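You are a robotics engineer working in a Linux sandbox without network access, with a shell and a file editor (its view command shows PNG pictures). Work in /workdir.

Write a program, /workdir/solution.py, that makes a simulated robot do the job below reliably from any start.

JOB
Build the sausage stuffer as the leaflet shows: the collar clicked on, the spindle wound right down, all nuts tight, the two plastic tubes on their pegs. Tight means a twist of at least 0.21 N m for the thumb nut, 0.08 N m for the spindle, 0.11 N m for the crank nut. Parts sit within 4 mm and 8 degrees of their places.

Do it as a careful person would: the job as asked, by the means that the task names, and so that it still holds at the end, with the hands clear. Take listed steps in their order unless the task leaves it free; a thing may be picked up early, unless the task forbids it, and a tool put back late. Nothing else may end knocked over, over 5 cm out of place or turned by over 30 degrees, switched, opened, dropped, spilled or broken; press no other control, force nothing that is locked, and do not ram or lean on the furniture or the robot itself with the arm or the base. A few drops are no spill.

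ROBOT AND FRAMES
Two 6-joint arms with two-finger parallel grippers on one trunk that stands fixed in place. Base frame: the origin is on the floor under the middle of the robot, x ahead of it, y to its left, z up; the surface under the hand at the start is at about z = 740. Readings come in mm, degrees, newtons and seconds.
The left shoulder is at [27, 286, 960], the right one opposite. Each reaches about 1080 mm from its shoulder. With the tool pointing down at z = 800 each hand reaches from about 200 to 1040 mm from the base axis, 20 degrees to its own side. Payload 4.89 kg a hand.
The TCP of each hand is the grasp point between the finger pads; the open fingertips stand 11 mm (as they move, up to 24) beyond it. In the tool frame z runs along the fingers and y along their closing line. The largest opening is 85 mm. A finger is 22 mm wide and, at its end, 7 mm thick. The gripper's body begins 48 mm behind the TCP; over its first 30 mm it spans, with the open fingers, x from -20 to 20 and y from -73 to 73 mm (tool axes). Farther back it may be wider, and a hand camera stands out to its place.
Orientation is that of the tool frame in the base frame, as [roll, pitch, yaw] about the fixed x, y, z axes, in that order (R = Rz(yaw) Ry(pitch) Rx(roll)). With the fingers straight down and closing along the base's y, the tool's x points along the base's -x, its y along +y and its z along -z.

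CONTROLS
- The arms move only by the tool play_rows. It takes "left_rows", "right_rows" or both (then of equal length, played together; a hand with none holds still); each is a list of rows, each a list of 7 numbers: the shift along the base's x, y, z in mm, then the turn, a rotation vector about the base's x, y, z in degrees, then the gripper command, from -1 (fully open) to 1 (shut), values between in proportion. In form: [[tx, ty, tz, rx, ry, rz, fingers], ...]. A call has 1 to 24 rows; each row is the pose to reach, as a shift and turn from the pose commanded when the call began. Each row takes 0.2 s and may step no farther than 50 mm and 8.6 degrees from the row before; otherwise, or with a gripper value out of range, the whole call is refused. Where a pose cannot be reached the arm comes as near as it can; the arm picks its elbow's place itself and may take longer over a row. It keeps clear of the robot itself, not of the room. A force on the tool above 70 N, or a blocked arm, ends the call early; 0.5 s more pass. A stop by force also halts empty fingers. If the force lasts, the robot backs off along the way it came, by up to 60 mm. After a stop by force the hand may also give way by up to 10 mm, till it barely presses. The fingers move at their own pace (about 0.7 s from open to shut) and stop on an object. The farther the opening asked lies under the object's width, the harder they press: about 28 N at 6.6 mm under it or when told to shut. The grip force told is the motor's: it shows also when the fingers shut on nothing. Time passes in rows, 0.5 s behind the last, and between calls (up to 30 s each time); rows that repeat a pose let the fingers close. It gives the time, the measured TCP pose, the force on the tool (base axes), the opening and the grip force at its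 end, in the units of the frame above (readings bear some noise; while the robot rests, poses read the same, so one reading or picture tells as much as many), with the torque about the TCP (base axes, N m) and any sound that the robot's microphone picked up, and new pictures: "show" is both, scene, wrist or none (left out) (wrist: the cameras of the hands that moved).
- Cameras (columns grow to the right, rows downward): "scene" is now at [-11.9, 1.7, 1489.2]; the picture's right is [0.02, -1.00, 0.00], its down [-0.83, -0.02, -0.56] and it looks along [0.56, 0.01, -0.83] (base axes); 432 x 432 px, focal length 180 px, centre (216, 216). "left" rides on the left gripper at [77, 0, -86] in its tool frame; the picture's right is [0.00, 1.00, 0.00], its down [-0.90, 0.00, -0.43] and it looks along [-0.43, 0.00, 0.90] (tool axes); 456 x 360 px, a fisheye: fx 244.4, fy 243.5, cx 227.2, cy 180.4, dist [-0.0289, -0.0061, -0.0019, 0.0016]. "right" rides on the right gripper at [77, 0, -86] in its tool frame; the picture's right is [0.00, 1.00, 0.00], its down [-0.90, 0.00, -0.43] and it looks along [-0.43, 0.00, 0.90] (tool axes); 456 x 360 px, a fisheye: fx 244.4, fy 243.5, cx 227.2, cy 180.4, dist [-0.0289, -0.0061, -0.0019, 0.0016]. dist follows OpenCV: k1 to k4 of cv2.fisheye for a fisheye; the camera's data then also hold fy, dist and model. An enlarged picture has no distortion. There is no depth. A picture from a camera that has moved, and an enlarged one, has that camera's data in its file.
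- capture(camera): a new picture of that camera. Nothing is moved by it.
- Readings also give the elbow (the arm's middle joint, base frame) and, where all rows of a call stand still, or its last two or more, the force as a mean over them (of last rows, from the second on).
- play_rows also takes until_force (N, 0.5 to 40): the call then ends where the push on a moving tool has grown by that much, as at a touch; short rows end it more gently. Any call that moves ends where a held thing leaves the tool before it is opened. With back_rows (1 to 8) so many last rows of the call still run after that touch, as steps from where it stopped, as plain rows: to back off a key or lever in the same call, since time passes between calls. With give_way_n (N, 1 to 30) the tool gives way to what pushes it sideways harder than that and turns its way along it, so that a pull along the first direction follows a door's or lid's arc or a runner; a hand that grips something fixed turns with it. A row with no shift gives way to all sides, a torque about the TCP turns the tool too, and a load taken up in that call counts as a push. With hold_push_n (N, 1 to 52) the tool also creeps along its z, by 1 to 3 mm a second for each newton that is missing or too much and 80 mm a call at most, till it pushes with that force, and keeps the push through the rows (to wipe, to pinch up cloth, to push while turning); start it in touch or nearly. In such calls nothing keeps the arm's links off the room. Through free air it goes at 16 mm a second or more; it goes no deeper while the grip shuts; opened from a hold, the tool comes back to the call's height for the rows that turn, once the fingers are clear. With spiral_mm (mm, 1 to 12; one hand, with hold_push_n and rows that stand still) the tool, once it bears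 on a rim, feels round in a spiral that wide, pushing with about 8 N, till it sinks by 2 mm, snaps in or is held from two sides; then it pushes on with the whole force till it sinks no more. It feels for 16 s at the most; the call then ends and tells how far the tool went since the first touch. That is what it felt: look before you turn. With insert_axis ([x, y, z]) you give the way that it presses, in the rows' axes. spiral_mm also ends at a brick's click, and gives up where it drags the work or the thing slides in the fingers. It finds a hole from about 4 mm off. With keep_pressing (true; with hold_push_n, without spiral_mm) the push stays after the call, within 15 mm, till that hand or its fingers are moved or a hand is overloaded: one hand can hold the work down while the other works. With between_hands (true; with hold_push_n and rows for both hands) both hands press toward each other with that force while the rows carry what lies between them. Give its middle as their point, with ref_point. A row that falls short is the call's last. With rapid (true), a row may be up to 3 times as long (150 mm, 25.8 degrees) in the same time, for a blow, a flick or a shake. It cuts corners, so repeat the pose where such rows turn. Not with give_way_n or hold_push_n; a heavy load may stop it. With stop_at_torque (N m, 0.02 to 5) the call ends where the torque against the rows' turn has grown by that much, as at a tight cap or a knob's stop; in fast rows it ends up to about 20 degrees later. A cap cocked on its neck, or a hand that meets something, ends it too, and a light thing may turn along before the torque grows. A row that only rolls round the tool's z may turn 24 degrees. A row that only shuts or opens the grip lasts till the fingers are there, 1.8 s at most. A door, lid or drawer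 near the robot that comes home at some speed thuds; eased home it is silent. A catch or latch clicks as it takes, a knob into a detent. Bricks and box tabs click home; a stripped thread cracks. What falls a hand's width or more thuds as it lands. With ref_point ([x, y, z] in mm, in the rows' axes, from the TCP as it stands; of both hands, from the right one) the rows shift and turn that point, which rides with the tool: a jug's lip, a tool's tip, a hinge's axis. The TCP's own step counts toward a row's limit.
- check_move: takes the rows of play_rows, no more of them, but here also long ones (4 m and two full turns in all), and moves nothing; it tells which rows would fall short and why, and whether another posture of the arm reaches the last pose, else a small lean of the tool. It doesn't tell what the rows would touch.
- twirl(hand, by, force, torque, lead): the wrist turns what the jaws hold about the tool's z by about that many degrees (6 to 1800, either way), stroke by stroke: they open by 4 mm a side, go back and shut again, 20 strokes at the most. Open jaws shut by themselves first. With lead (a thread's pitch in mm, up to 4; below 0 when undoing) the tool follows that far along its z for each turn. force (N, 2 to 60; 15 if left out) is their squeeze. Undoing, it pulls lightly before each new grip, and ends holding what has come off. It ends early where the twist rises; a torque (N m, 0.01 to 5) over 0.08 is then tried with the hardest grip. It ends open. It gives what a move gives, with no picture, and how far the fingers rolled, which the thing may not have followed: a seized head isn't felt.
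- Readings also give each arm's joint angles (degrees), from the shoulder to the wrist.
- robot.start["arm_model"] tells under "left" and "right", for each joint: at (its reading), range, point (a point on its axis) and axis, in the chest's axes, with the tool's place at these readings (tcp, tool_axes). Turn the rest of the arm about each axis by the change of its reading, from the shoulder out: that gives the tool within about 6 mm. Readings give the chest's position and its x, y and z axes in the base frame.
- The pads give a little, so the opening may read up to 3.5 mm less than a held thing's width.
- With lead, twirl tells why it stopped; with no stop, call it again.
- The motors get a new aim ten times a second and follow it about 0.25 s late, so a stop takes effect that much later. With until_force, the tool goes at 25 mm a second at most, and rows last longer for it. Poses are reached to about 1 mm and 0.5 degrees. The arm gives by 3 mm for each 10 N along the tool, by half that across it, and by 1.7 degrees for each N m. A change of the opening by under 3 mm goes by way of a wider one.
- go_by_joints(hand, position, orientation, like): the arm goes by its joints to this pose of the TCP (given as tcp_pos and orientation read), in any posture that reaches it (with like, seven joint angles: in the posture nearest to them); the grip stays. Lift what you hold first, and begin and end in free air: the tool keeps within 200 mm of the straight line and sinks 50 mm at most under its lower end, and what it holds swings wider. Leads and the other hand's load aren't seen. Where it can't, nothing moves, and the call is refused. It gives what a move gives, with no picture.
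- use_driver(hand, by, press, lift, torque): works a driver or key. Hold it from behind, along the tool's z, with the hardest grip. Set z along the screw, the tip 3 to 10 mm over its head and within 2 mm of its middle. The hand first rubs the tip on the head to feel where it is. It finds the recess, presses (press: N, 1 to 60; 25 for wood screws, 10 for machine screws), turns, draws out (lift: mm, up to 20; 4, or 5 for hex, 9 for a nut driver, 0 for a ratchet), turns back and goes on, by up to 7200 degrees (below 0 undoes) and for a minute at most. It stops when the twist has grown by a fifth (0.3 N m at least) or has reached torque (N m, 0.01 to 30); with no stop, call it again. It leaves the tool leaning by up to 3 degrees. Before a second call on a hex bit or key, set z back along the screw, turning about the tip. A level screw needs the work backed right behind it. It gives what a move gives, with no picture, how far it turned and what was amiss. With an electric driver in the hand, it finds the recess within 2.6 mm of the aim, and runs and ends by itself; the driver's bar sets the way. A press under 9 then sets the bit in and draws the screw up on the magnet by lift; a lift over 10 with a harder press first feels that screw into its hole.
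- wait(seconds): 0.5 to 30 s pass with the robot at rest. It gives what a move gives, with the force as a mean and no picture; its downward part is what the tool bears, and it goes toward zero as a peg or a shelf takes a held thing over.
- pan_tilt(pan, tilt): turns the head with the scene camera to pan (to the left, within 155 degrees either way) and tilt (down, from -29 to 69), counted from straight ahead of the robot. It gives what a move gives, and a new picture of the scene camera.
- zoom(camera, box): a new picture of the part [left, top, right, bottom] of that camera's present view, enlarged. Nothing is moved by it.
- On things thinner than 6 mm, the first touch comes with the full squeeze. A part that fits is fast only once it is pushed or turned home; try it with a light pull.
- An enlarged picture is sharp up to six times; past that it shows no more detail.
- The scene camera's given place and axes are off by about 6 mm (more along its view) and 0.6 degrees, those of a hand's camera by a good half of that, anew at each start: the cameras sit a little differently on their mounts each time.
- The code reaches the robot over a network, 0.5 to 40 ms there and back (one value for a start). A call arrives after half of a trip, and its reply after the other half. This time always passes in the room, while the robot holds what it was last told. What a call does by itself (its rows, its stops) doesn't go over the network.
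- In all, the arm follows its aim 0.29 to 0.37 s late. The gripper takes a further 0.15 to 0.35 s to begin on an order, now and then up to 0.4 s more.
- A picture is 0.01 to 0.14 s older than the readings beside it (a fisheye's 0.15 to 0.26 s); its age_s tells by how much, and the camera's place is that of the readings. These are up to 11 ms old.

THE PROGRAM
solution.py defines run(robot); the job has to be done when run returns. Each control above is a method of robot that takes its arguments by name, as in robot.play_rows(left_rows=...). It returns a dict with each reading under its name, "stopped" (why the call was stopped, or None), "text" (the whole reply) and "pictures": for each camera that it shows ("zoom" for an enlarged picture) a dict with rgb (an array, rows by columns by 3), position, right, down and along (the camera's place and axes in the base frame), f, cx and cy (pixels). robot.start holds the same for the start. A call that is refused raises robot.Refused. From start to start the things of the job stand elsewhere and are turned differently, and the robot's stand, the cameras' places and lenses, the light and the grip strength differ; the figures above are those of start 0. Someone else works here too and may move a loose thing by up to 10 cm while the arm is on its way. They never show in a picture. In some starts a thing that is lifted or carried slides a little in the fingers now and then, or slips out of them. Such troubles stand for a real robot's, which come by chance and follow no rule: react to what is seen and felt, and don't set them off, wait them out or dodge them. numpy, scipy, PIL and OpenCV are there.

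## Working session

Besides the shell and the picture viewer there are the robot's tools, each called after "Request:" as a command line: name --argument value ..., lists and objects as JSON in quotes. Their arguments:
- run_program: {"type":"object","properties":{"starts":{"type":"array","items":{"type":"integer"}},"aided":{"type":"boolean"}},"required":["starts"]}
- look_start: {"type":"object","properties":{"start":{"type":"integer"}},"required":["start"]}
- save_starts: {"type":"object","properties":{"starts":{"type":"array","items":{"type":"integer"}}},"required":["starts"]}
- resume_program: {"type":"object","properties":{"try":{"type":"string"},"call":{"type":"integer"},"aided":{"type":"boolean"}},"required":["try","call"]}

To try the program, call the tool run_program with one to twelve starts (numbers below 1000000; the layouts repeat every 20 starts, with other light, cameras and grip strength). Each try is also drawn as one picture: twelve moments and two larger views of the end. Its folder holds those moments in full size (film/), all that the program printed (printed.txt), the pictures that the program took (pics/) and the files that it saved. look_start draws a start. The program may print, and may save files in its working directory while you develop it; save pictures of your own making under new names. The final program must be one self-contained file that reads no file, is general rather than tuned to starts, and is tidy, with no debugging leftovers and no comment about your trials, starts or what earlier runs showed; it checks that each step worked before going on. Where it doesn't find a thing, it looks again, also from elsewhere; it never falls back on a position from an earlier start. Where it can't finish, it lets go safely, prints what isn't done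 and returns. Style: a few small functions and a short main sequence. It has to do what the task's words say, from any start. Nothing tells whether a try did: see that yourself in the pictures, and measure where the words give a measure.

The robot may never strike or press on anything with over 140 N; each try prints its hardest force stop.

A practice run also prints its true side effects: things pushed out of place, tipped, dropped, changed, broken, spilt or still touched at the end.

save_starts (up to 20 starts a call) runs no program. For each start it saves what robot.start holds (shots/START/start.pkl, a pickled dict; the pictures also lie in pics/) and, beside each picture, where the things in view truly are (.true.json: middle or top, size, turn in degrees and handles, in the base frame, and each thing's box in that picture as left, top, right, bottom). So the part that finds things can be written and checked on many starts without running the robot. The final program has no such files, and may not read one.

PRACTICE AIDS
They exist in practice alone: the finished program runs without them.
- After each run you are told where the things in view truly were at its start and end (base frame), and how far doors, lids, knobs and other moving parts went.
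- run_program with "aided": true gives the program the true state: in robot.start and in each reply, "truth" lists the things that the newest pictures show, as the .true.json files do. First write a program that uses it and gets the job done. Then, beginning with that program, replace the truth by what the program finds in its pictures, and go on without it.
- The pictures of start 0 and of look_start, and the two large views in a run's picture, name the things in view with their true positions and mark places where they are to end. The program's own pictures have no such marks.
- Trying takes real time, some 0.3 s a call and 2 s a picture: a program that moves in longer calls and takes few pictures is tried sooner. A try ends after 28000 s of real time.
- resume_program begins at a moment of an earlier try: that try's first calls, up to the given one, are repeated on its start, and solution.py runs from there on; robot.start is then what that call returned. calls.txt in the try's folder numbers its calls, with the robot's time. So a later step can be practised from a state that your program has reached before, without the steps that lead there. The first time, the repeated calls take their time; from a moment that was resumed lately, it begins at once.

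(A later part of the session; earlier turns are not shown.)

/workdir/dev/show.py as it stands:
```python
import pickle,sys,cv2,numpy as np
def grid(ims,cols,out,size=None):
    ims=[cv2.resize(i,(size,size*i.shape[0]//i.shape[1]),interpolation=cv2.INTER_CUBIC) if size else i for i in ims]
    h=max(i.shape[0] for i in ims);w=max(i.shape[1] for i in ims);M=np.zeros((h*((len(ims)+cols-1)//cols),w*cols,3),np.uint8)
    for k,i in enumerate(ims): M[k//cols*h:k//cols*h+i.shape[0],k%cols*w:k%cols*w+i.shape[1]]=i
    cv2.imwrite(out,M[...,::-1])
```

```bash
cd /workdir; cat src/f_things.py src/g_bench.py
```

```text
# ---------------------------------------------------------------- the parts, their grips and their places

ROUND = range(0, 360, 15)
UPRIGHT = np.eye(4)
LEANS = (0, 15, -15, 30, -30, 45, -45, 60, -60, 75, -75, 90, -90)


@dataclasses.dataclass(eq=False)
class Grip:
    """The tool's pose on a part, the opening that it comes with, the part's width there and the opening that holds."""
    pose: np.ndarray
    opening: float
    width: float
    holding: float
    cost: float

    @property
    def parting(self):
        """The opening that lets go."""
        return self.width + np.clip(self.opening - self.width, -7, 7)


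def grips(width, point, depths, leans=(0,), spins=(0,), flips=(0,), cost=0.0, about=UPRIGHT, inside=False):
    """Grips whose fingertips reach so deep beyond a point of the part, leaned about the line on which they close."""
    options = [(width - 9, width + 9, 0)] if inside else [(width + 14, width - 9, 0), (width + 7, width - 9, 1.5)]
    return [Grip(about @ turn("z", spin) @ shift(*point) @ turn("y", lean) @ turn("z", flip) @ DOWN
                 @ shift(z=depth - fingertip(width)), opening, width, max(holding, 0), cost + more + 1.5 * rank)
            for rank, depth in enumerate(depths) for lean in leans for spin in spins for flip in flips
            for opening, holding, more in options]


def leaned(width, point, depths=(4, 0), leans=LEANS, cost=6.0, **options):
    """Second-best grips, for a part that has fallen over or lies where a straight one is not to be had."""
    return grips(width, point, depths, leans, cost=cost, **options)


def lying(*degrees):
    return [turn("y", degree) for degree in degrees]


@dataclasses.dataclass(eq=False)
class Thing:
    name: str
    model: Model
    pose: np.ndarray = None


@dataclasses.dataclass(eq=False)
class Part(Thing):
    side: int = 1                   # the board on which to look first, and the hand that puts it in
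    home: np.ndarray = None         # its holder on that board
    rests: tuple = (UPRIGHT,)       # the ways in which it may lie, the best first
    turns: tuple = ROUND            # turns about its z that leave it the same
    grips: list = ()
    host: Thing = None              # the thing that guides it
    seat: np.ndarray = None         # its place, from the host's axis and the table; it goes in along its -z
    entry: float = 0.0              # how far from its place it first meets the others
    drop: float = 0.0               # how far above its place the fingers let it go, or its thread begins
    pitch: float = 0.0
    torque: float = 0.0
    in_hand: np.ndarray = None
    last_seen: np.ndarray = None
    placed: bool = False


def leaflet_parts(base):
    """The parts in the order of the leaflet."""
    both = (0, 180)

    def plastic_tube(name, model, width, side):
        return Part(name, model, side=-1, rests=(UPRIGHT, *lying(-98)), host=base, seat=shift(-68, 73 * side, DECK),
                    entry=15.5, grips=grips(width, (0, 0, 84.7), [26]) + leaned(width, (0, 0, 48), (4, 1)))

    barrel = Part("barrel", BARREL, turns=(0,), host=base, seat=shift(z=DECK), entry=16.5,
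                  grips=grips(3.5, (0, 44, 84.7), [28], spins=ROUND, flips=both))
    piston = Part("piston", PISTON, home=shift(112.7, 74.4, 8), rests=(UPRIGHT, *lying(-111)), host=barrel,
                  seat=shift(z=20), entry=81, grips=grips(15.7, (0, 0, 91.6), [26]) + leaned(15.7, (0, 0, 55)))
    bridge = Part("bridge", BRIDGE, side=-1, rests=(UPRIGHT, *lying(90)), turns=both, host=base, seat=shift(z=141.2),
                  entry=30, grips=[grip for y in range(-60, 61, 20) for grip in
                                   grips(29.8, (y, 0, 11.7), (9.5, 7, 5), spins=[90], cost=abs(y) / 15)]
                  + leaned(26.8, (0, 0, 18.8), (6,), (0,), spins=range(0, 180, 30)))
    spindle = Part("spindle", SPINDLE, side=-1, rests=(UPRIGHT, *lying(-83)), host=bridge, seat=shift(z=113.6),
                   entry=46.6, drop=46.6, pitch=12, torque=0.2,
                   grips=grips(29.3, (0, 0, 75), [12]) + leaned(29.3, (0, 0, 68)))
    return [
        barrel,
        Part("steel tube", STEEL_TUBE, home=shift(-47.5, -106, 26) @ SPOUTWARD, rests=(*lying(-95), UPRIGHT),
             host=barrel, seat=shift(-49.5, 0, 34) @ SPOUTWARD, entry=22,
             grips=grips(20, (0, 0, 50), [6.5], [90], flips=both) + leaned(20, (0, 0, 55), flips=both)),
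        Part("fork", FORK, home=shift(21, -85.7, 8), rests=(*lying(90), UPRIGHT), turns=both, host=base,
             seat=shift(-57.65, 0, DECK), entry=20,
             grips=grips(58.8, (0, 0, 57.6), [18]) + leaned(58.8, (0, 0, 46), (0, -4))),
        piston,
        Part("seal", SEAL, host=barrel, seat=shift(z=27.4), entry=73.5, drop=38.5,
             grips=grips(49.7, (0, 0, 7.8), (6, 5, 4), inside=True)
             + leaned(8.5, (0, 37.4, 4), (2, 0), LEANS[:5], flips=both)),
        Part("seal plate", PLATE, host=piston, seat=shift(z=37), entry=74.5, drop=18.5,
             grips=grips(27.7, (0, 0, 17.8), [9]) + leaned(27.7, (0, 0, 13), (3,), LEANS[1:5])),
        Part("collar", COLLAR, rests=(UPRIGHT, *lying(-90)), host=piston, seat=shift(z=55), entry=56.5, drop=5,
             grips=grips(26.6, (0, 0, 13.6), (8, 6)) + leaned(26.6, (0, 0, 6.8), (2, -1), LEANS[1:])),
        *(Part("spacer", SPACER, side=-1, home=shift(125.3, 76.7 + 27.5 * side, 8), rests=(*lying(-90), UPRIGHT),
               host=base, seat=shift(0, ROD_Y * side, DECK), entry=155.3,
               grips=grips(15.8, (0, 0, 124.7), [28]) + leaned(15.8, (0, 0, 85), (0, -2))) for side in SIDES),
        bridge,
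        *(Part("washer", WASHER, side=-1, home=shift(-19.5, 76.7 + 27.5 * side, 16), host=base,
               seat=shift(0, ROD_Y * side, 153), entry=18.5, drop=3.5,
               grips=grips(21, (0, 0, 0), (2, -0.6))) for side in SIDES),
        *(Part("thumb nut", THUMB_NUT, side=-1, rests=(UPRIGHT, *lying(-35, -90)), host=base,
               seat=shift(0, ROD_Y * side, 155.9), entry=15.5, drop=7, pitch=1, torque=0.32,
               grips=grips(29.4, (0, 0, 14.6), (9, 7)) + leaned(29.4, (0, 0, 9.6), leans=LEANS[1:])) for side in SIDES),
        spindle,
        Part("crank", CRANK, side=-1, rests=(UPRIGHT, turn("x", 90), turn("x", -90)), turns=(0,), host=spindle,
             seat=shift(z=188.6) @ turn("z", -90), entry=11.6,
             grips=grips(26.6, (0, 0, 11.5), (9, 7), flips=both) + leaned(24, (25, 0, 6), (3, 0), LEANS[:5], flips=both)
             + leaned(17.8, (0, 0, 34), (4, 0), about=shift(60.2), spins=range(0, 360, 30), cost=9)),
        Part("crank nut", CRANK_NUT, side=-1, rests=(UPRIGHT, *lying(-90)), host=spindle, seat=shift(z=200.1),
             entry=11.2, drop=7, pitch=1, torque=0.17,
             grips=grips(25.9, (0, 0, 15.8), (12, 9)) + leaned(25.9, (0, 0, 8), (3, 0), LEANS[1:])),
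        plastic_tube("white tube", WHITE_TUBE, 14.8, 1),
        plastic_tube("black tube", BLACK_TUBE, 10.1, -1)]


SEARCH_ORDER = (BARREL, PISTON, SEAL, PLATE, STEEL_TUBE, FORK, COLLAR, BRIDGE, CRANK, SPACER, BLACK_TUBE, THUMB_NUT,
                CRANK_NUT, WASHER, WHITE_TUBE, SPINDLE)


# ---------------------------------------------------------------- what stands where

TABLE = 740.0
FLAT = np.array([3, 3, 0, 0, 0, 10])
ON_TABLE = np.array([30, 30, 0.01, 0.01, 0.01, 30])
CLUTTER = Model(block("white", 700, 1300, 0, 0, 135, 140, spacing=12))
BODY, SPOUT = (Model(solid) for solid in BARREL.solids)


def spun(rest, angles=ROUND):
    return [turn("z", a) @ rest for a in angles]


def best_place(model, attitudes, middle, reach, levels, clues, grain, slack):
    candidates = scan(model, attitudes, middle[:2] - reach, middle[:2] + reach, levels, clues, grain)
    return max((climb(model, pose, clues, slack) for pose in candidates), key=lambda found: found[0])


def whiteness(views):
    return np.percentile(np.vstack([view.rgb[::4, ::4].reshape(-1, 3) for view in views]), 80, axis=0)


class Bench:
    """The hands and all that is known of the table."""

    def __init__(self, robot):
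        self.robot, self.parts = robot, leaflet_parts()
        self.hands = {1: Hand(robot, "left"), -1: Hand(robot, "right")}
        self.base, self.leaflet = Thing("base", BASE), Thing("leaflet", LEAFLET)
        self.boards = {1: Thing("left board", LEFT_BOARD), -1: Thing("right board", RIGHT_BOARD)}
        self.unseen = Thing("what has not been seen yet", CLUTTER, shift(600, 0, TABLE))
        self.table = TABLE

    def shapes(self, *without):
        things = [self.base, self.leaflet, *self.boards.values(), *self.parts]
        return [(thing.model, thing.pose) for thing in things if thing.pose is not None and thing not in without]

    def terrain(self, *without):
        unseen = [] if self.unseen.pose is None else [(self.unseen.model, self.unseen.pose)]
        return Terrain(self.shapes(*without) + unseen, self.table)

    def park(self, hand):
        goal = shift(400, 520 * hand.side, self.table + 350) @ DOWN
        if norm(step_to(hand.pose, goal)) > 10:
            hand.travel(goal, self.terrain())

    def use(self, hand):
        self.park(self.hands[-hand.side])
        return hand

    def look(self, hand, point, radius, distance, bearing, tilt):
        """A view of the point from about this distance, bearing and tilt."""
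        terrain, natural = self.terrain(), heading(point - hand.arm.shoulder)
        offset = (bearing - natural + 180) % 360 - 180
        for share, farther, lean in itertools.product((1, 0.75, 0.5, 0.25, 0), (0, 50, -50, 100), (0, 10, -10, 20)):
            pose = hand.vantage(point, distance + farther, natural + share * offset, tilt + lean)
            if terrain.room(hand.skin(pose), 20) > 12 and hand.arm.inverse(pose) is not None:
                if route := hand.route(pose, terrain):
                    hand.follow(route)
                    return hand.view(point, radius)
        raise Trouble(f"the {hand.name} hand finds no place to look from")

    def clues(self, hand, views, *without):
        grounds = [(thing.model, thing.pose) for thing in (self.base, *self.boards.values()) if thing.pose is not None]
        shapes = self.shapes(self.base, *self.boards.values(), *without) + [(Model(*BASE.solids[1:]), self.base.pose)]
        return [Clues(view, hand.white, grounds, shapes) for view in views]

    def overlook(self):
        """Finds the base and the leaflet with the head camera."""
        def zoom(point, half):
            middle = View(self.robot.capture(camera="scene")["pictures"]["scene"]).project(point)
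            return View(self.robot.zoom(camera="scene", box=[*(middle - half), *(middle + half)])["pictures"]["zoom"])

        middle = np.array([600, -50, self.table])
        wide = zoom(middle, 125)
        clues = [Clues(wide, whiteness([wide]))]
        _, pose = best_place(BASE, spun(UPRIGHT, range(0, 360, 10)), middle, (280, 400), [self.table], clues, 8, FLAT)
        close = [Clues(zoom(apply(pose, BASE.middle), 50), whiteness([wide]))]
        score, self.base.pose = max((climb(BASE, pose @ turn("z", a), close, FLAT) for a in (0, 90, 180, 270)),
                                    key=lambda found: found[0])
        clues[0].explain(self.shapes())
        _, self.leaflet.pose = best_place(LEAFLET, spun(UPRIGHT, range(-12, 13, 3)), self.base.pose[:3, 3] + (300, 0, 0),
                                          (150, 250), [self.table], clues, 6, FLAT)

    def calibrate(self, hand):
        """Measures the hand camera's error, the base and the leaflet in views from all round."""
        middle, rough = self.base.pose[:3, 3] + 40 * UP, self.base.pose
        views = [self.look(hand, middle, 135, distance, bearing * hand.side, tilt) for distance, bearing, tilt
                 in ((400, 50, 25), (300, 0, 40), (380, -30, 10), (330, -70, 38), (400, -130, 20))]
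        hand.white = whiteness(views)
        clues = [Clues(view, hand.white) for view in views[::2]]
        _, pose = best_place(BASE, [shift(*-rough[:3, 3]) @ rough @ turn("z", a) for a in (0, 180)], middle, 30,
                             [self.table], clues, 3, FLAT)
        self.base.pose, hand.error = calibrate(BASE, pose, views)
        self.table = self.base.pose[2, 3]
        self.leaflet.pose, _ = fit(LEAFLET, shift(*(self.base.pose - rough)[:3, 3]) @ self.leaflet.pose, views,
                                   self.shapes(self.leaflet), ON_TABLE, (15, 8, 5, 3))

    def survey(self, hand):
        """Finds the board on this hand's side and the parts on and round it."""
        board, middle = self.boards[hand.side], self.base.pose[:3, 3] + (-10, 285 * hand.side, 10)
        views = [self.look(hand, middle, 310, 520, bearing * hand.side, 28) for bearing in (-45, 30, 105)]
        _, pose = best_place(board.model, spun(UPRIGHT, range(-12, 13, 3)), middle, 120, [self.table],
                             [Clues(view, hand.white, (), self.shapes()) for view in views], 5, FLAT)
        board.pose, _ = fit(board.model, pose, views, self.shapes(), ON_TABLE, (5, 3, 1.5, 0.8))
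        clues = self.clues(hand, views)
        for part in sorted(self.parts, key=lambda part: SEARCH_ORDER.index(part.model)):
            if part.side == hand.side:
                self.find(part, views, clues, board.pose[:3, 3] + (40, 0, 0), (280, 330))
                for clue in clues:
                    clue.explain([(part.model, part.pose)])

    def find(self, part, views, clues, middle, reach):
        """Looks for a part in its holder, and else anywhere within reach of the middle, however it may lie."""
        model, score, part.pose = BODY if part.model is BARREL else part.model, -np.inf, None
        if part.home is not None:
            score, pose = climb(model, self.boards[part.side].pose @ part.home, clues, np.array([1, 1, 1, 2, 2, 2]))
        for rest in part.rests if score < 0.15 else ():
            if score < 1.9:
                same = rest is UPRIGHT and (model is BODY or part.turns is ROUND)
                span = 180 if rest is UPRIGHT and 180 in part.turns else 360
                attitudes = spun(rest, [0] if same else np.arange(0, span, min(15, 550 / model.radius)))
                found = best_place(model, attitudes, middle, reach, self.table + np.array([0, 8, 16]), clues,
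                                   3 if same else 5, np.array([3, 3, 3, 10, 10, 10]))
                score, pose = found if found[0] > score else (score, pose)
        pose, _ = fit(model, pose, views, self.shapes(), reaches=(2, 1.2, 0.8))
        if model is BODY:
            pose = best_turn(SPOUT, pose, views, [*self.shapes(), (BODY, pose)], range(0, 360, 4))
        part.pose = squared(part, pose)
        return score


def squared(part, pose):
    """The pose of a round part, turned about its axis so that its x points as far up as it can."""
    if len(part.model.solids) > 1 or part.model.solids[0].span:
        return pose
    return pose @ turn("z", heading(pose[2, :2] + 0.02 * pose[0, :2]))
```

```bash
cd /workdir; cat src/h_work.py; cat dev/log.py; cat dev.py build.py
```

```text
# ---------------------------------------------------------------- taking and putting

MARGINS = (1, 2, 3, 5, 8, 12)
TOUCH = 4.0
HELD = np.array([2, 0.5, 0.8, 0.7, 3, 2])


def clearance(terrain, pose, opening):
    """How far the gripper keeps from everything beside it, at this pose and on the straight way to it."""
    skin = np.vstack([gripper(round(opening)).skin[::2], HOUSING.skin])
    points = apply(pose, skin) - np.outer(np.clip(-skin[:, 2] / 10, 0, 8), UP)
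    if pose[2, 2] > -0.99:
        points = np.vstack([points - back * pose[:3, 2] for back in (0, 8, 20, 40)])
    return max(itertools.takewhile(lambda margin: terrain.room(points, margin) > 0.4, MARGINS), default=0)


def ease(hand, pose, way):
    """How well the arm likes a pose, and to back away from it by the way: 0 at best."""
    postures = [hand.arm.inverse(end) for end in (pose, shift(*way) @ pose)]
    if any(joints is None for joints in postures):
        return -np.inf
    return -(postures[0][6] / 90) ** 2


def seat_of(bench, part):
    """Where the part is to end, on the axis of the part that it goes around."""
    seat = bench.base.pose @ part.seat
    if part.around:
        seat[:2, 3] = apply(part.around.pose, (0, 0, part.around.model.skin[:, 2].max()))[:2]
    return seat


def best_seat(hand, part, seat, in_hand, opening, terrain):
    """Of the turns of a seat that leave the part the same: the merit and the pose of the one that suits the hand."""
    def rated(twin):
        pose = twin @ shift(z=part.drop) @ inv(in_hand)
        room = clearance(terrain, pose, opening)
        return (3 * np.log(room) + ease(hand, pose, (part.entry + 20) * twin[:3, 2]) if room else -np.inf), twin

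    return max((rated(seat @ turn("z", a)) for a in part.turns[::1 + len(part.turns) // 20]), key=lambda r: r[0])


def choose_grip(bench, hand, part):
    terrain, seat = bench.terrain(part), seat_of(bench, part)
    rated = []
    for grip in part.grips:
        if room := clearance(terrain, part.pose @ grip.pose, max(grip.opening, grip.width)):
            rated.append((3 * np.log(room) + grip.merit + ease(hand, part.pose @ grip.pose, 60 * UP), grip))
    best, chosen, seats = -np.inf, None, {}
    for merit, grip in sorted(rated, key=lambda r: -r[0]):
        if merit + 3 * np.log(MARGINS[-1]) > best:
            key = np.round(grip.pose[2], 1).tobytes() if part.turns is ROUND else grip.pose.tobytes()
            if key not in seats:
                seats[key] = best_seat(hand, part, seat, inv(grip.pose), grip.widest, terrain)[0]
            if merit + seats[key] > best:
                best, chosen = merit + seats[key], grip
    if chosen is None:
        raise Trouble(f"there is no room to grip the {part.name}")
    return chosen


def measure(bench, part, views):
    pose, support = fit(part.model, part.pose, views, bench.shapes(part))
    if support < 0.25:
        raise Trouble(f"the {part.name} is not where it was")
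    part.pose = squared(part, pose)


def views_of(bench, hand, middle, radius, tilt=32):
    """Two close views of a place, from either side."""
    natural = heading(middle - hand.arm.shoulder)
    asides = (45, -45) if hand.joints[6] * hand.side > 0 else (-45, 45)
    return [bench.look(hand, middle, radius + 15, 200 + radius, natural + aside, tilt) for aside in asides]


def take(bench, part):
    hand = bench.use(bench.hands[part.side])
    middle, radius = apply(part.pose, part.model.middle), part.model.radius
    hand.asked = max(part.grips[0].opening, 40)
    views = views_of(bench, hand, middle, radius)
    measure(bench, part, views)
    grip, terrain = choose_grip(bench, hand, part), bench.terrain()
    hand.asked, before = grip.opening, part.pose @ grip.pose
    for back in range(35, 200, 10):
        if terrain.room(hand.skin(before @ shift(z=-back)), 5) > 8:
            break
    hand.travel(before @ shift(z=-back), terrain)
    views.append(hand.view(middle, radius + 15))
    measure(bench, part, views)
    goal = part.pose @ grip.pose
    if part.turns is ROUND or part.model is STEEL_TUBE:
        goal = min((part.pose @ turn("z", a) @ grip.pose for a in range(0, 360, 3)),
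                   key=lambda pose: norm(step_to(pose, before)[3:]))
    if not hand.play([*between(hand.pose, goal @ shift(z=-back)), *between(goal @ shift(z=-back), goal, 5)],
                     until_force=TOUCH):
        raise Trouble(f"the fingers met something on the way to the {part.name}")
    hand.fingers(grip.holding)
    if not -5 < hand.opening - grip.width < 4:
        raise Trouble(f"the fingers missed the {part.name}")
    offset = step_to(hand.pose, goal)[:3] @ hand.pose[:3, :3]
    part.in_hand = shift(offset[0], 0, offset[2]) @ inv(goal) @ part.pose
    hand.load, hand.grip, part.pose = part, grip, None
    hand.slide(40 * UP, 10)


def check_load(bench, hand):
    """Measures how the part sits in the fingers."""
    part = hand.load
    pose = hand.pose @ part.in_hand
    view = hand.view(apply(pose, part.model.middle), part.model.radius + 8)
    pose, support = fit(part.model, pose, [view], slack=HELD, axes=hand.pose[:3, :3], reaches=(2, 1, 0.6, 0.3))
    part.in_hand = inv(hand.pose) @ pose


def hover(bench, hand, seat):
    """Brings the part to just short of where it enters its place. Returns the seat, turned as it suits the hand."""
    part, terrain = hand.load, bench.terrain()
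    _, seat = best_seat(hand, part, seat, part.in_hand, hand.grip.widest, terrain)
    hand.travel(seat @ shift(z=part.entry + 18) @ inv(part.in_hand), terrain)
    check_load(bench, hand)
    hand.settle(seat @ shift(z=part.entry + 5) @ inv(part.in_hand), part.in_hand[:3, 3], seat[:3, 2])
    return seat


def height(hand, seat):
    """How far the part in the hand is from its seat, along the way in."""
    return (inv(seat) @ hand.pose @ hand.load.in_hand)[2, 3]


def lower(hand, seat, goal):
    """Feeds the part in until it is so far from its seat, feeling for the way if it bears on a rim."""
    part, inward = hand.load, -seat[:3, 2]
    past = max(part.entry - 4, goal)
    if not hand.slide(inward * (height(hand, seat) - past), 1.5, until_force=TOUCH) and height(hand, seat) > goal + 3:
        hand.play([hand.pose] * 2, hold_push_n=9, spiral_mm=4, insert_axis=inward.tolist())
    if height(hand, seat) > goal + 8:
        hand.slide(inward * (height(hand, seat) - goal - 5), 5, until_force=TOUCH + 2)
    hand.slide(inward * (height(hand, seat) - goal + (0 if part.drop else 2.5)), 1.5, until_force=TOUCH)


def let_go(hand, seat):
    part, grip = hand.load, hand.grip
    part.pose, hand.load = hand.pose @ part.in_hand, None
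    part.pose = shift(*(-seat[:3, 2] * (inv(seat) @ part.pose)[2, 3])) @ part.pose
    hand.fingers(grip.width + np.clip(grip.opening - grip.width, -7, 7))


def withdraw(hand, way):
    hand.slide(-hand.pose[:3, 2] * way, 12)


def click(hand, seat):
    """Pushes the collar down with the fingertips, one on each side of the stem."""
    withdraw(hand, 14)
    hand.fingers(19)
    hand.slide(-12 * UP, 3, until_force=TOUCH)
    hand.play([hand.pose] * 12, hold_push_n=15)
    hand.play([hand.pose] * 12, hold_push_n=35)


def inspect(bench, hand, part, seat):
    """Looks whether the part sits in its place."""
    middle = apply(seat, part.model.middle)
    natural = heading(middle - hand.arm.shoulder)
    views = [bench.look(hand, middle, part.model.radius + 25, 240, natural + aside, 12 if part.around else 35)
             for aside in (-45, 45)]
    part.pose, support = fit(part.model, part.pose, views, bench.shapes(part))
    part.placed = True


def install(bench, part):
    take(bench, part)
    hand = bench.hands[part.side]
    seat = hover(bench, hand, seat_of(bench, part))
    lower(hand, seat, part.drop)
    if part.model is STEEL_TUBE:
        hand.play([hand.pose] * 8, hold_push_n=10, insert_axis=(-seat[:3, 2]).tolist())
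    let_go(hand, seat)
    if part.model is COLLAR:
        click(hand, seat)
    withdraw(hand, 35 + part.drop)
    inspect(bench, hand, part, seat)


def prepare(bench):
    for hand in bench.hands.values():
        bench.park(hand)
    bench.overlook()
    for hand in bench.hands.values():
        bench.calibrate(bench.use(hand))
        bench.survey(hand)
    bench.unseen.pose = None


def run(robot):
    bench = Bench(robot)
    prepare(bench)
    for part in bench.parts:
        install(bench, part)
import pickle,time,sys,re,os
np.set_printoptions(precision=1,suppress=True,linewidth=200)
LOG=[]; FITS=[]; STATE={'t':0,'n':0,'bench':None,'f':None}
def log(*a):
    if STATE['f'] is None: STATE['f']=open('log.txt','w')
    print(f"{STATE['n']:4d} {STATE['t']:6.1f}",*a,file=STATE['f'],flush=True)
KNOWN=re.compile(r'^(t|left_\w+|right_\w+|left_joint angles|right_joint angles|chest \w+|head pan, tilt|stopped|truth)\b.*$',re.M)
class Spy:
    def __init__(s,r): s.r=r; s.start=r.start; s.Refused=r.Refused
    def __getattr__(s,name):
        def call(**kw):
            rep=getattr(s.r,name)(**kw); STATE['n']+=1; STATE['t']=rep.get('t',STATE['t'])
            if name not in('zoom','capture'):
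                h=kw.get('hand') or ('left' if 'left_rows' in kw else 'right'); rows=kw.get(h+'_rows')
                opt={k:(np.round(v,2).tolist() if not isinstance(v,str) else v) for k,v in kw.items() if not k.endswith('_rows') and k!='hand'}
                extra=' '.join(l for l in KNOWN.sub('',rep['text']).split('\n') if l.strip() and 'joints allow' not in l)
                log('   ',name if name!='play_rows' else f'{len(rows)}r {np.array(rows[-1][:6])}',h[0],opt or '','->',np.array(rep[h+'_tcp_pos']),'F',np.array(rep[h+'_wrist_force']),'w',rep[h+'_opening'],rep[h+'_grip_force'],('STOP '+str(rep['stopped'])) if rep['stopped'] else '',extra[:400])
            return rep
        return call
def model_name(m):
    return next((k for k,v in globals().items() if v is m),'?')
def jpg(a): return cv2.imencode('.jpg',a[...,::-1],[1,93])[1].tobytes()
_fit=fit
def fit(model,pose,views,others=(),*a,**k):
    p,s=_fit(model,pose,views,others,*a,**k); caller=sys._getframe(1).f_code.co_name
    d=step_to(pose,p)
    if 'axes' in k: d=np.r_[d[:3]@k['axes'],d[3:]@k['axes']]
    log(f'fit#{len(FITS)}',caller,model_name(model),'sup %.2f'%s,'moved',d,'at',p[:3,3],'tilt %.1f'%angle(p[:3,2],UP))
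    FITS.append(dict(model=model_name(model),start=pose,pose=p,support=s,caller=caller,others=[(model_name(m),q) for m,q in others],args=a,kw=k,views=[id(v) for v in views]))
    for v in views:
        if id(v) not in VIEWS: VIEWS[id(v)]=v
    return p,s
VIEWS={}
def dump():
    vs={i:dict(picture={**v.picture,'rgb':jpg(v.rgb)},pose=v.pose,f=v.f,screens=[(min(range(0,87),key=lambda w:gripper(w) is not m),q) for m,q in v.screens[:1]]) for i,v in VIEWS.items()}
    pickle.dump((FITS,vs),open('fits.pkl','wb'))
_View_init=View.__init__
def snapshot(b):
    return dict(table=b.table,poses=[t.pose for t in (b.base,b.leaflet,b.boards[1],b.boards[-1])],parts=[(p.pose,p.placed) for p in b.parts],hands={s:(h.error,h.white) for s,h in b.hands.items()})
def restore(b,s):
    b.table=s['table']; b.unseen.pose=None
    for t,p in zip((b.base,b.leaflet,b.boards[1],b.boards[-1]),s['poses']): t.pose=p
    for t,(p,d) in zip(b.parts,s['parts']): t.pose,t.placed=p,d
    for k,(e,w) in s['hands'].items(): b.hands[k].error,b.hands[k].white=e,w
def traced(f):
    def g(*a,**k):
        names=[x.name for x in a if isinstance(x,Thing)]; c=time.process_time()
        log('>',f.__name__,*names)
        try: return f(*a,**k)
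        except Trouble as e:
            if not getattr(e,'told',0): log('TROUBLE',f.__name__,e); e.told=1
            raise
    return g
for _n in TRACE if 'TRACE' in globals() else ('take','hover','lower','let_go','inspect','prepare','click','screw','stand_up','seek'):
    if _n in globals(): globals()[_n]=traced(globals()[_n])
_install=install; SNAPS={}
class Enough(BaseException): pass
def install(bench,part):
    k=bench.parts.index(part)
    if k<OPT.get('first',0) or k in OPT.get('skip',()): return
    if k not in SNAPS: SNAPS[k]=dict(n=STATE['n']+OPT.get('call',0),state=snapshot(bench),start={k:v for k,v in STATE['start'].items() if k!='truth'})
    if k>OPT.get('last',99): raise Enough
    t,c=STATE['t'],time.process_time(); log('=====',k,part.name)
    r=_install(bench,part)
    if part.pose is not None:
        e=inv(bench.base.pose@part.seat)@part.pose
        log('done',part.name,e[:3,3],'tilt %.1f'%angle(e[:3,2],UP),'%.0fs cpu %.0f'%(STATE['t']-t,time.process_time()-c))
    return r
_prepare=prepare
def prepare(bench):
    STATE['bench']=bench
    if 'state' in OPT: restore(bench,OPT['state'])
    else: _prepare(bench)
    log('prepared cpu %.0f'%time.process_time())
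_run=run
def run(robot):
    import traceback
    spy=Spy(robot); spy.start=dict(robot.start)
    if 'state' in OPT:
        spy.start.update(arm_model=OPT['arm_model'],pictures={})
        for n in ('left','right'):
            T=shift(*spy.start[n+'_tcp_pos'])@turn('xyz',*spy.start[n+'_orientation'])@OPT['mount'][n]
            spy.start['pictures'][n]={**OPT['lens'][n],'rgb':np.zeros((360,456,3),np.uint8),'position':T[:3,3],'right':T[:3,0],'down':T[:3,1],'along':T[:3,2]}
    STATE['start']={**spy.start,'pictures':{n:{k:v for k,v in p.items() if k!='rgb'} for n,p in spy.start['pictures'].items()}}
    try: _run(spy)
    except Enough: pass
    except Exception as e:
        tb=traceback.extract_tb(e.__traceback__)
        print('CRASH',repr(e)[:300],[(f.name,f.lineno) for f in tb][-6:]); log('CRASH',traceback.format_exc())
    dump(); pickle.dump(SNAPS,open('snaps.pkl','wb'))
    print('t %.0f cpu %.0f'%(STATE['t'],time.process_time()))
#!/usr/bin/env python3
"""dev.py [first=K] [last=K] [skip=(..)] [resume=RUN] [extra=file]: instrumented solution.py"""
import sys,glob,pickle,base64,zlib
import numpy as np
from scipy.spatial.transform import Rotation
opt=dict(a.split('=') for a in sys.argv[1:]); resume=opt.pop('resume',None); extra=opt.pop('extra',None)
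opt={k:eval(v) for k,v in opt.items()}
if resume:
    s=pickle.load(open(f'/workdir/runs/{resume}/snaps.pkl','rb'))[opt['first']]; st=s['start']; mount={}
    for n in ('left','right'):
        T=np.eye(4); T[:3,3]=st[n+'_tcp_pos']; T[:3,:3]=Rotation.from_euler('xyz',st[n+'_orientation'],degrees=True).as_matrix()
        p=st['pictures'][n]; C=np.eye(4); C[:3,3]=p['position']; C[:3,:3]=Rotation.from_matrix(np.column_stack([p['right'],p['down'],p['along']])).as_matrix()
        mount[n]=np.linalg.inv(T)@C
    opt.update(state=s['state'],arm_model=st['arm_model'],mount=mount,lens=st['pictures'],call=s['n']); print('resume at call',s['n'])
text=''.join(open(f).read() for f in sorted(glob.glob('/workdir/src/*.py')))
if extra: text+='\n\n'+open(extra).read()
text+=f'\n\nimport pickle,base64,zlib\nOPT=pickle.loads(zlib.decompress(base64.b64decode({base64.b64encode(zlib.compress(pickle.dumps(opt)))!r})))\n'+open('/workdir/dev/log.py').read()
open('/workdir/solution.py','w').write(text); compile(text,'solution.py','exec'); print(len(text.splitlines()),'lines')
#!/usr/bin/env python3
"""build.py [dev files...]: concatenates src (and dev files) into solution.py"""
import sys,glob
text=''.join(open(f).read() for f in sorted(glob.glob('/workdir/src/*.py')))
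for f in sys.argv[1:]: text+='\n\n'+open(f).read()
open('/workdir/solution.py','w').write(text); compile(text,'solution.py','exec'); print(len(text.splitlines()),'lines')
```

```bash
cd /workdir; cat dev/x1.py; cat dev/tools.py; cat lg.sh py.sh; cat dev/par.sh; ls runs; ls runs/019_start2 | head -20
```

```text
_plain=install
def stroke(hand,deg,**o):
    n=int(abs(deg)/20)+1
    return hand.play([hand.pose@turn('z',deg*k/n) for k in range(1,n+1)],**o)
def tw(hand,**kw):
    hand.read(hand.robot.twirl(hand=hand.name,**kw)); log('   torque',hand.report[hand.report.find(hand.name+'_torque'):][:50].split('\n')[0],'roll',hand.joints[6])
def install(bench,part):
  try:
    if part.model not in (THUMB_NUT,SPINDLE,CRANK_NUT): return _plain(bench,part)
    take(bench,part); hand=bench.hands[part.side]
    seat=hover(bench,hand,seat_of(bench,part))
    hand.slide(-UP*14,1.5,until_force=4); log('touch at height',height(hand,seat),'roll',hand.joints[6])
    stroke(hand,-150-hand.joints[6] if abs(hand.joints[6]+150)<400 else 0,hold_push_n=3); log('back: height',height(hand,seat),'roll',hand.joints[6])
    for k in range(3):
        stroke(hand,100,hold_push_n=3,stop_at_torque=.05); log('height',height(hand,seat),'roll',hand.joints[6])
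    for k in range(8):
        tw(hand,by=720,force=15,lead=2,torque={THUMB_NUT:.3,SPINDLE:.15,CRANK_NUT:.15}[part.model]); log('height',height(hand,seat))
        if 'twist' in hand.report or 'tight' in hand.report or hand.stopped: break
    let_go(hand,seat); withdraw(hand,35); inspect(bench,hand,part,seat)
  except Trouble as e:
    log('FAILED',e); hand=bench.hands[part.side]
    if hand.load: raise
    hand.slide(60*UP,10)
_take0=take
def take(bench,part):
    h=bench.hands[part.side]
    if max(ease(h,part.pose@g.pose,60*UP) for g in part.grips[::3])==-np.inf: part.side=-part.side; log('other hand')
    return _take0(bench,part)
import pickle,sys,time,glob
sys.path.insert(0,'/workdir/dev')
from show import grid
np.set_printoptions(precision=2,suppress=True,linewidth=170)
def overlay(view,shapes,scale=2,others=(),col=(0,255,0),crop=None):
    im=cv2.resize(view.rgb,None,fx=scale,fy=scale,interpolation=cv2.INTER_CUBIC)
    allp=[]
    for m,p in shapes:
        pts,_=visible_contour(m,p,view,[s for s in [*shapes,*others] if s[1] is not p],most=3000)
        px=(view.project(apply(p,pts))+.5)*scale-.5; allp.append(px)
        for u,v in px: cv2.circle(im,(int(round(u*8)),int(round(v*8))),6,col,-1,cv2.LINE_AA,3)
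    if crop and len(np.vstack(allp)):
        a=np.vstack(allp); c=(a.min(0)+a.max(0))/2; h=int((a.max(0)-a.min(0)).max()/2*crop)+4
        im=cv2.getRectSubPix(im,(2*h,2*h),(float(c[0]),float(c[1])))
    return im
def ortho(view,T,w,h,res=4,step=10):
    """picture of the plane z=0 of frame T; x to the right, y up; grid ticks"""
    xs=np.arange(w[0],w[1],1/res); ys=np.arange(h[1],h[0],-1/res); X,Y=np.meshgrid(xs,ys)
    px=view.project(apply(T,np.stack([X,Y,0*X],-1))).astype(np.float32)
    im=cv2.remap(view.rgb,px,None,cv2.INTER_CUBIC).copy()
    for x in range(int(np.ceil(w[0]/step))*step,int(w[1]),step):
        u=int((x-w[0])*res); cv2.putText(im,str(x),(u-8,10),0,.33,(255,255,255),1,cv2.LINE_AA)
        for y in range(int(np.ceil(h[0]/step))*step,int(h[1]),step):
            v=int((h[1]-y)*res); cv2.drawMarker(im,(u,v),(0,255,255),cv2.MARKER_CROSS,3)
            cv2.putText(im,str(y),(0,v+3),0,.33,(255,255,255),1,cv2.LINE_AA)
    return im
def PP(T): return f"{T[:3,3]} rpy {Rotation.from_matrix(T[:3,:3]).as_euler('xyz',degrees=True)}"
from scipy.spatial import cKDTree
def shapefit(build,prm,groups,reaches=(3,2,1.2,.7,.5,.4),fixed=(),cams=None,focal=False,verbose=True):
    """groups: list of dict(pose,views,slack,others). cams: {name: correction} refined if given (view.hand, view.given)"""
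    prm=dict(prm); keys=[k for k in prm if k not in fixed]; p0=dict(prm)
    for g in groups: g['start']=g['pose']
    names=list(cams) if cams else []; fs={n:0. for n in names}
    n=len(keys)+6*len(groups)+7*len(names)
    for reach in reaches:
      for it in range(2):
        m=build(**prm); ms=[build(**{**prm,k:prm[k]+.1}) for k in keys]
        H=np.zeros((n,n)); b=np.zeros(n); W=[]
        for i,k in enumerate(keys): H[i,i]+=1/2**2; b[i]+=(p0[k]-prm[k])/2**2
        for gi,g in enumerate(groups):
            o=len(keys)+6*gi; S=np.diag(1/np.array(g.get('slack',FREE),float)**2); H[o:o+6,o:o+6]+=S; b[o:o+6]+=S@step_to(g['pose'],g['start'])
            T=g['pose']
            for v in g['views']:
                pts,tan=visible_contour(m,T,v,g.get('others',()),most=3000)
                if len(pts)<8: continue
                pts=apply(T,pts); tan=tan@T[:3,:3].T
                ac,gap,w=v.find_edges(pts,tan,reach); J=np.zeros((len(pts),n)); W.append(w)
                for i,mm in enumerate(ms):
                    q,qt=mm.contour(T,v.eye)
                    _,j=cKDTree(np.hstack([q,5*qt])).query(np.hstack([pts,5*tan])); d=q[j]-pts
                    mt=unit(qt[j]+tan); d=d-mt*(d*mt).sum(1,keepdims=True)
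                    J[:,i]=np.clip((d*ac).sum(1)/.1,-2,2)*(norm(d,axis=1)<.4)
                J[:,o:o+6]=lever(pts,ac,T[:3,3])
                if cams:
                    c=len(keys)+6*len(groups)+7*names.index(v.hand)
                    J[:,c:c+6]=-lever(apply(inv(v.given),pts),ac@v.given[:3,:3],cams[v.hand][:3,3])
                    if focal: J[:,c+6]=.01*(apply(inv(v.pose),pts)[:,:2]*(ac@v.pose[:3,:3])[:,:2]).sum(1)
                H+=J.T*w@J/reach**2; b+=J.T@(w*gap)/reach**2
        st=np.linalg.solve(H+1e-2*np.eye(n),b)
        for i,k in enumerate(keys): prm[k]+=st[i]
        for gi,g in enumerate(groups): g['pose']=nudged(g['pose'],st[len(keys)+6*gi:][:6])
        for ci,nm in enumerate(names):
            s=st[len(keys)+6*len(groups)+7*ci:][:7]; cams[nm]=nudged(cams[nm],s[:6]); fs[nm]+=s[6]
            for g in groups:
                for v in g['views']:
                    if v.hand==nm: v.pose=v.given@cams[nm]; v.f*=1+.01*s[6]
    if verbose:
        sd=np.sqrt(np.diag(np.linalg.inv(H+1e-2*np.eye(n))))
        print(' '.join(f'{k}={prm[k]:.2f}'+('?' if sd[i]>.15 else '') for i,k in enumerate(keys)),'support %.2f'%np.concatenate(W).mean())
        for g in groups: print('  ',PP(g['pose']))
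        for nm in names: print('  ',nm,step_to(np.eye(4),cams[nm]),'f%%: %.2f'%fs[nm])
    return prm,build(**prm)
def mkview(p,cams=None):
    v=View(p,cams[p['hand']] if cams else np.zeros(7)); v.given=camera_pose(p); v.hand=p['hand']; v.tag=p.get('tag'); return v
def dataset(i):
    f=(glob.glob(f'/workdir/runs/01[45]_start{100+i}/data.pkl')+glob.glob(f'/workdir/runs/013_start{i}/data.pkl'))[0]
    return pickle.load(open(f,'rb'))
def hview(p,error): return View(p,error,[(gripper(round(float(p['opening']))),p['tcp'])])
import functools
@functools.cache
def SET(): return pickle.load(open('/workdir/dev/set.pkl','rb'))
def sviews(i,n,kind='survey'): d=SET()[i][n]; return [hview(p,d['error']) for p in d[kind]]
def save(ims,cols,name='v/a.png',size=None):
    size=size or ims[0].shape[1::-1]
    ims=[cv2.resize(i,size,interpolation=cv2.INTER_AREA) for i in ims]
    while len(ims)%cols: ims.append(0*ims[0])
    cv2.imwrite(name,np.vstack([np.hstack(ims[i:i+cols]) for i in range(0,len(ims),cols)])[...,::-1])
def white_of(i,n): return np.percentile(np.vstack([p['rgb'][::4,::4].reshape(-1,3) for p in SET()[i][n]['cal']]),80,axis=0)
def spins(rest,step=15,span=360): return [turn('z',a)@rest for a in range(0,span,step)]
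@functools.cache
def fits(run):
    F,vs=pickle.load(open(glob.glob(f'/workdir/runs/{run}*/fits.pkl')[0],'rb'))
    def mk(d):
        v=View({**d['picture'],'rgb':cv2.imdecode(np.frombuffer(d['picture']['rgb'],np.uint8),1)[...,::-1].copy()},screens=[(gripper(w),q) for w,q in d['screens']]); v.pose=d['pose']; v.eye=v.pose[:3,3]; v.f=d['f']; return v
    mk=functools.cache(lambda i,mk=mk:mk(vs[i]))
    for f in F: f['get']=lambda f=f:[mk(i) for i in f['views']]; f['m']=globals().get(f['model']); f['o']=[(globals()[n],q) for n,q in f['others'] if n!='?']
    return F
def showfits(run,ids,cols=6,size=300,key='pose',name='v/a.png'):
    ims=[]
    for k in ids:
        f=fits(run)[k]
        for v in f['get']():
            im=cv2.resize(overlay(v,[(f['m'],f[key])],others=f['o'],scale=2),(size,size),interpolation=cv2.INTER_AREA); cv2.putText(im,f"{k} {f['caller']} {f['support']:.2f}",(3,14),0,.5,(255,255,0),1,cv2.LINE_AA); ims.append(im)
    save(ims,cols,name)
FOUND_ORDER={'left':[None,None,0,3,4,5,1,2,6],'right':[None,None,9,15,7,8,18,12,13,16,10,11,17,14]}
class FakeRobot:
    def __init__(s,st): s.start=st
@functools.cache
def FOUND(): return {**pickle.load(open('/workdir/dev/found0.pkl','rb')),**pickle.load(open('/workdir/dev/found10.pkl','rb'))}
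def layout(i):
    d=SET()[i]; b=Bench(FakeRobot(d['start'])); b.unseen.pose=None
    b.base.pose=d['left']['base']; b.table=b.base.pose[2,3]
    for n,s in (('left',1),('right',-1)):
        L=FOUND()[i,n]; dz=shift(z=b.table-d[n]['base'][2,3]); b.leaflet.pose=dz@L[0]; b.boards[s].pose=dz@L[1]
        for k,p in zip(FOUND_ORDER[n][2:],L[2:]): b.parts[k].pose=squared(b.parts[k],dz@p)
    return b
#!/bin/bash
# lg.sh run [from-pattern] [n lines]
sed -n "/${2:-prepared}/,\$p" /workdir/runs/$1*/log.txt | sed -e 's/stopped in row \([0-9]*\) ([a-z]* hand): the force on the tool changed by as much as was asked.*/touch r\1/' -e "s/  */ /g; s/'until_force'/uf/" | cut -c1-${4:-330} | head -${3:-200}
#!/bin/bash
# run stdin with all of src + dev tools in scope
export OMP_NUM_THREADS=1 OPENBLAS_NUM_THREADS=1; cd /workdir; cat src/*.py dev/tools.py - > /tmp/_run_$$.py; python3 /tmp/_run_$$.py "$@"
#!/bin/bash
# par.sh script "args1" "args2"
cd /workdir; (./py.sh $2 < $1 > /tmp/o1 2>&1 & ./py.sh $3 < $1 > /tmp/o2 2>&1; wait); cat /tmp/o1 /tmp/o2
002_start1
003_start0
004_start0
005_start0
006_start1
006_start10
006_start2
006_start3
006_start4
006_start5
006_start6
006_start7
006_start8
006_start9
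007_start11
007_start12
007_start13
007_start14
007_start15
007_start16
007_start17
007_start18
007_start19
008_start2
009_start2
010_start0
010_start1
010_start2
010_start3
011_start3
012_start100
012_start101
012_start102
012_start103
012_start104
012_start105
012_start106
012_start107
012_start108
012_start109
012_start110
012_start111
013_start3
014_start100
014_start101
014_start102
014_start104
014_start105
014_start106
014_start107
014_start108
014_start109
014_start110
015_start111
015_start112
015_start113
015_start114
015_start115
015_start116
015_start117
015_start118
015_start119
016_start2
017_start2
018_start2
019_start2
020_start2
calls.txt
film
film.png
fits.pkl
log.txt
pics
printed.txt
snaps.pkl
solution.py
```

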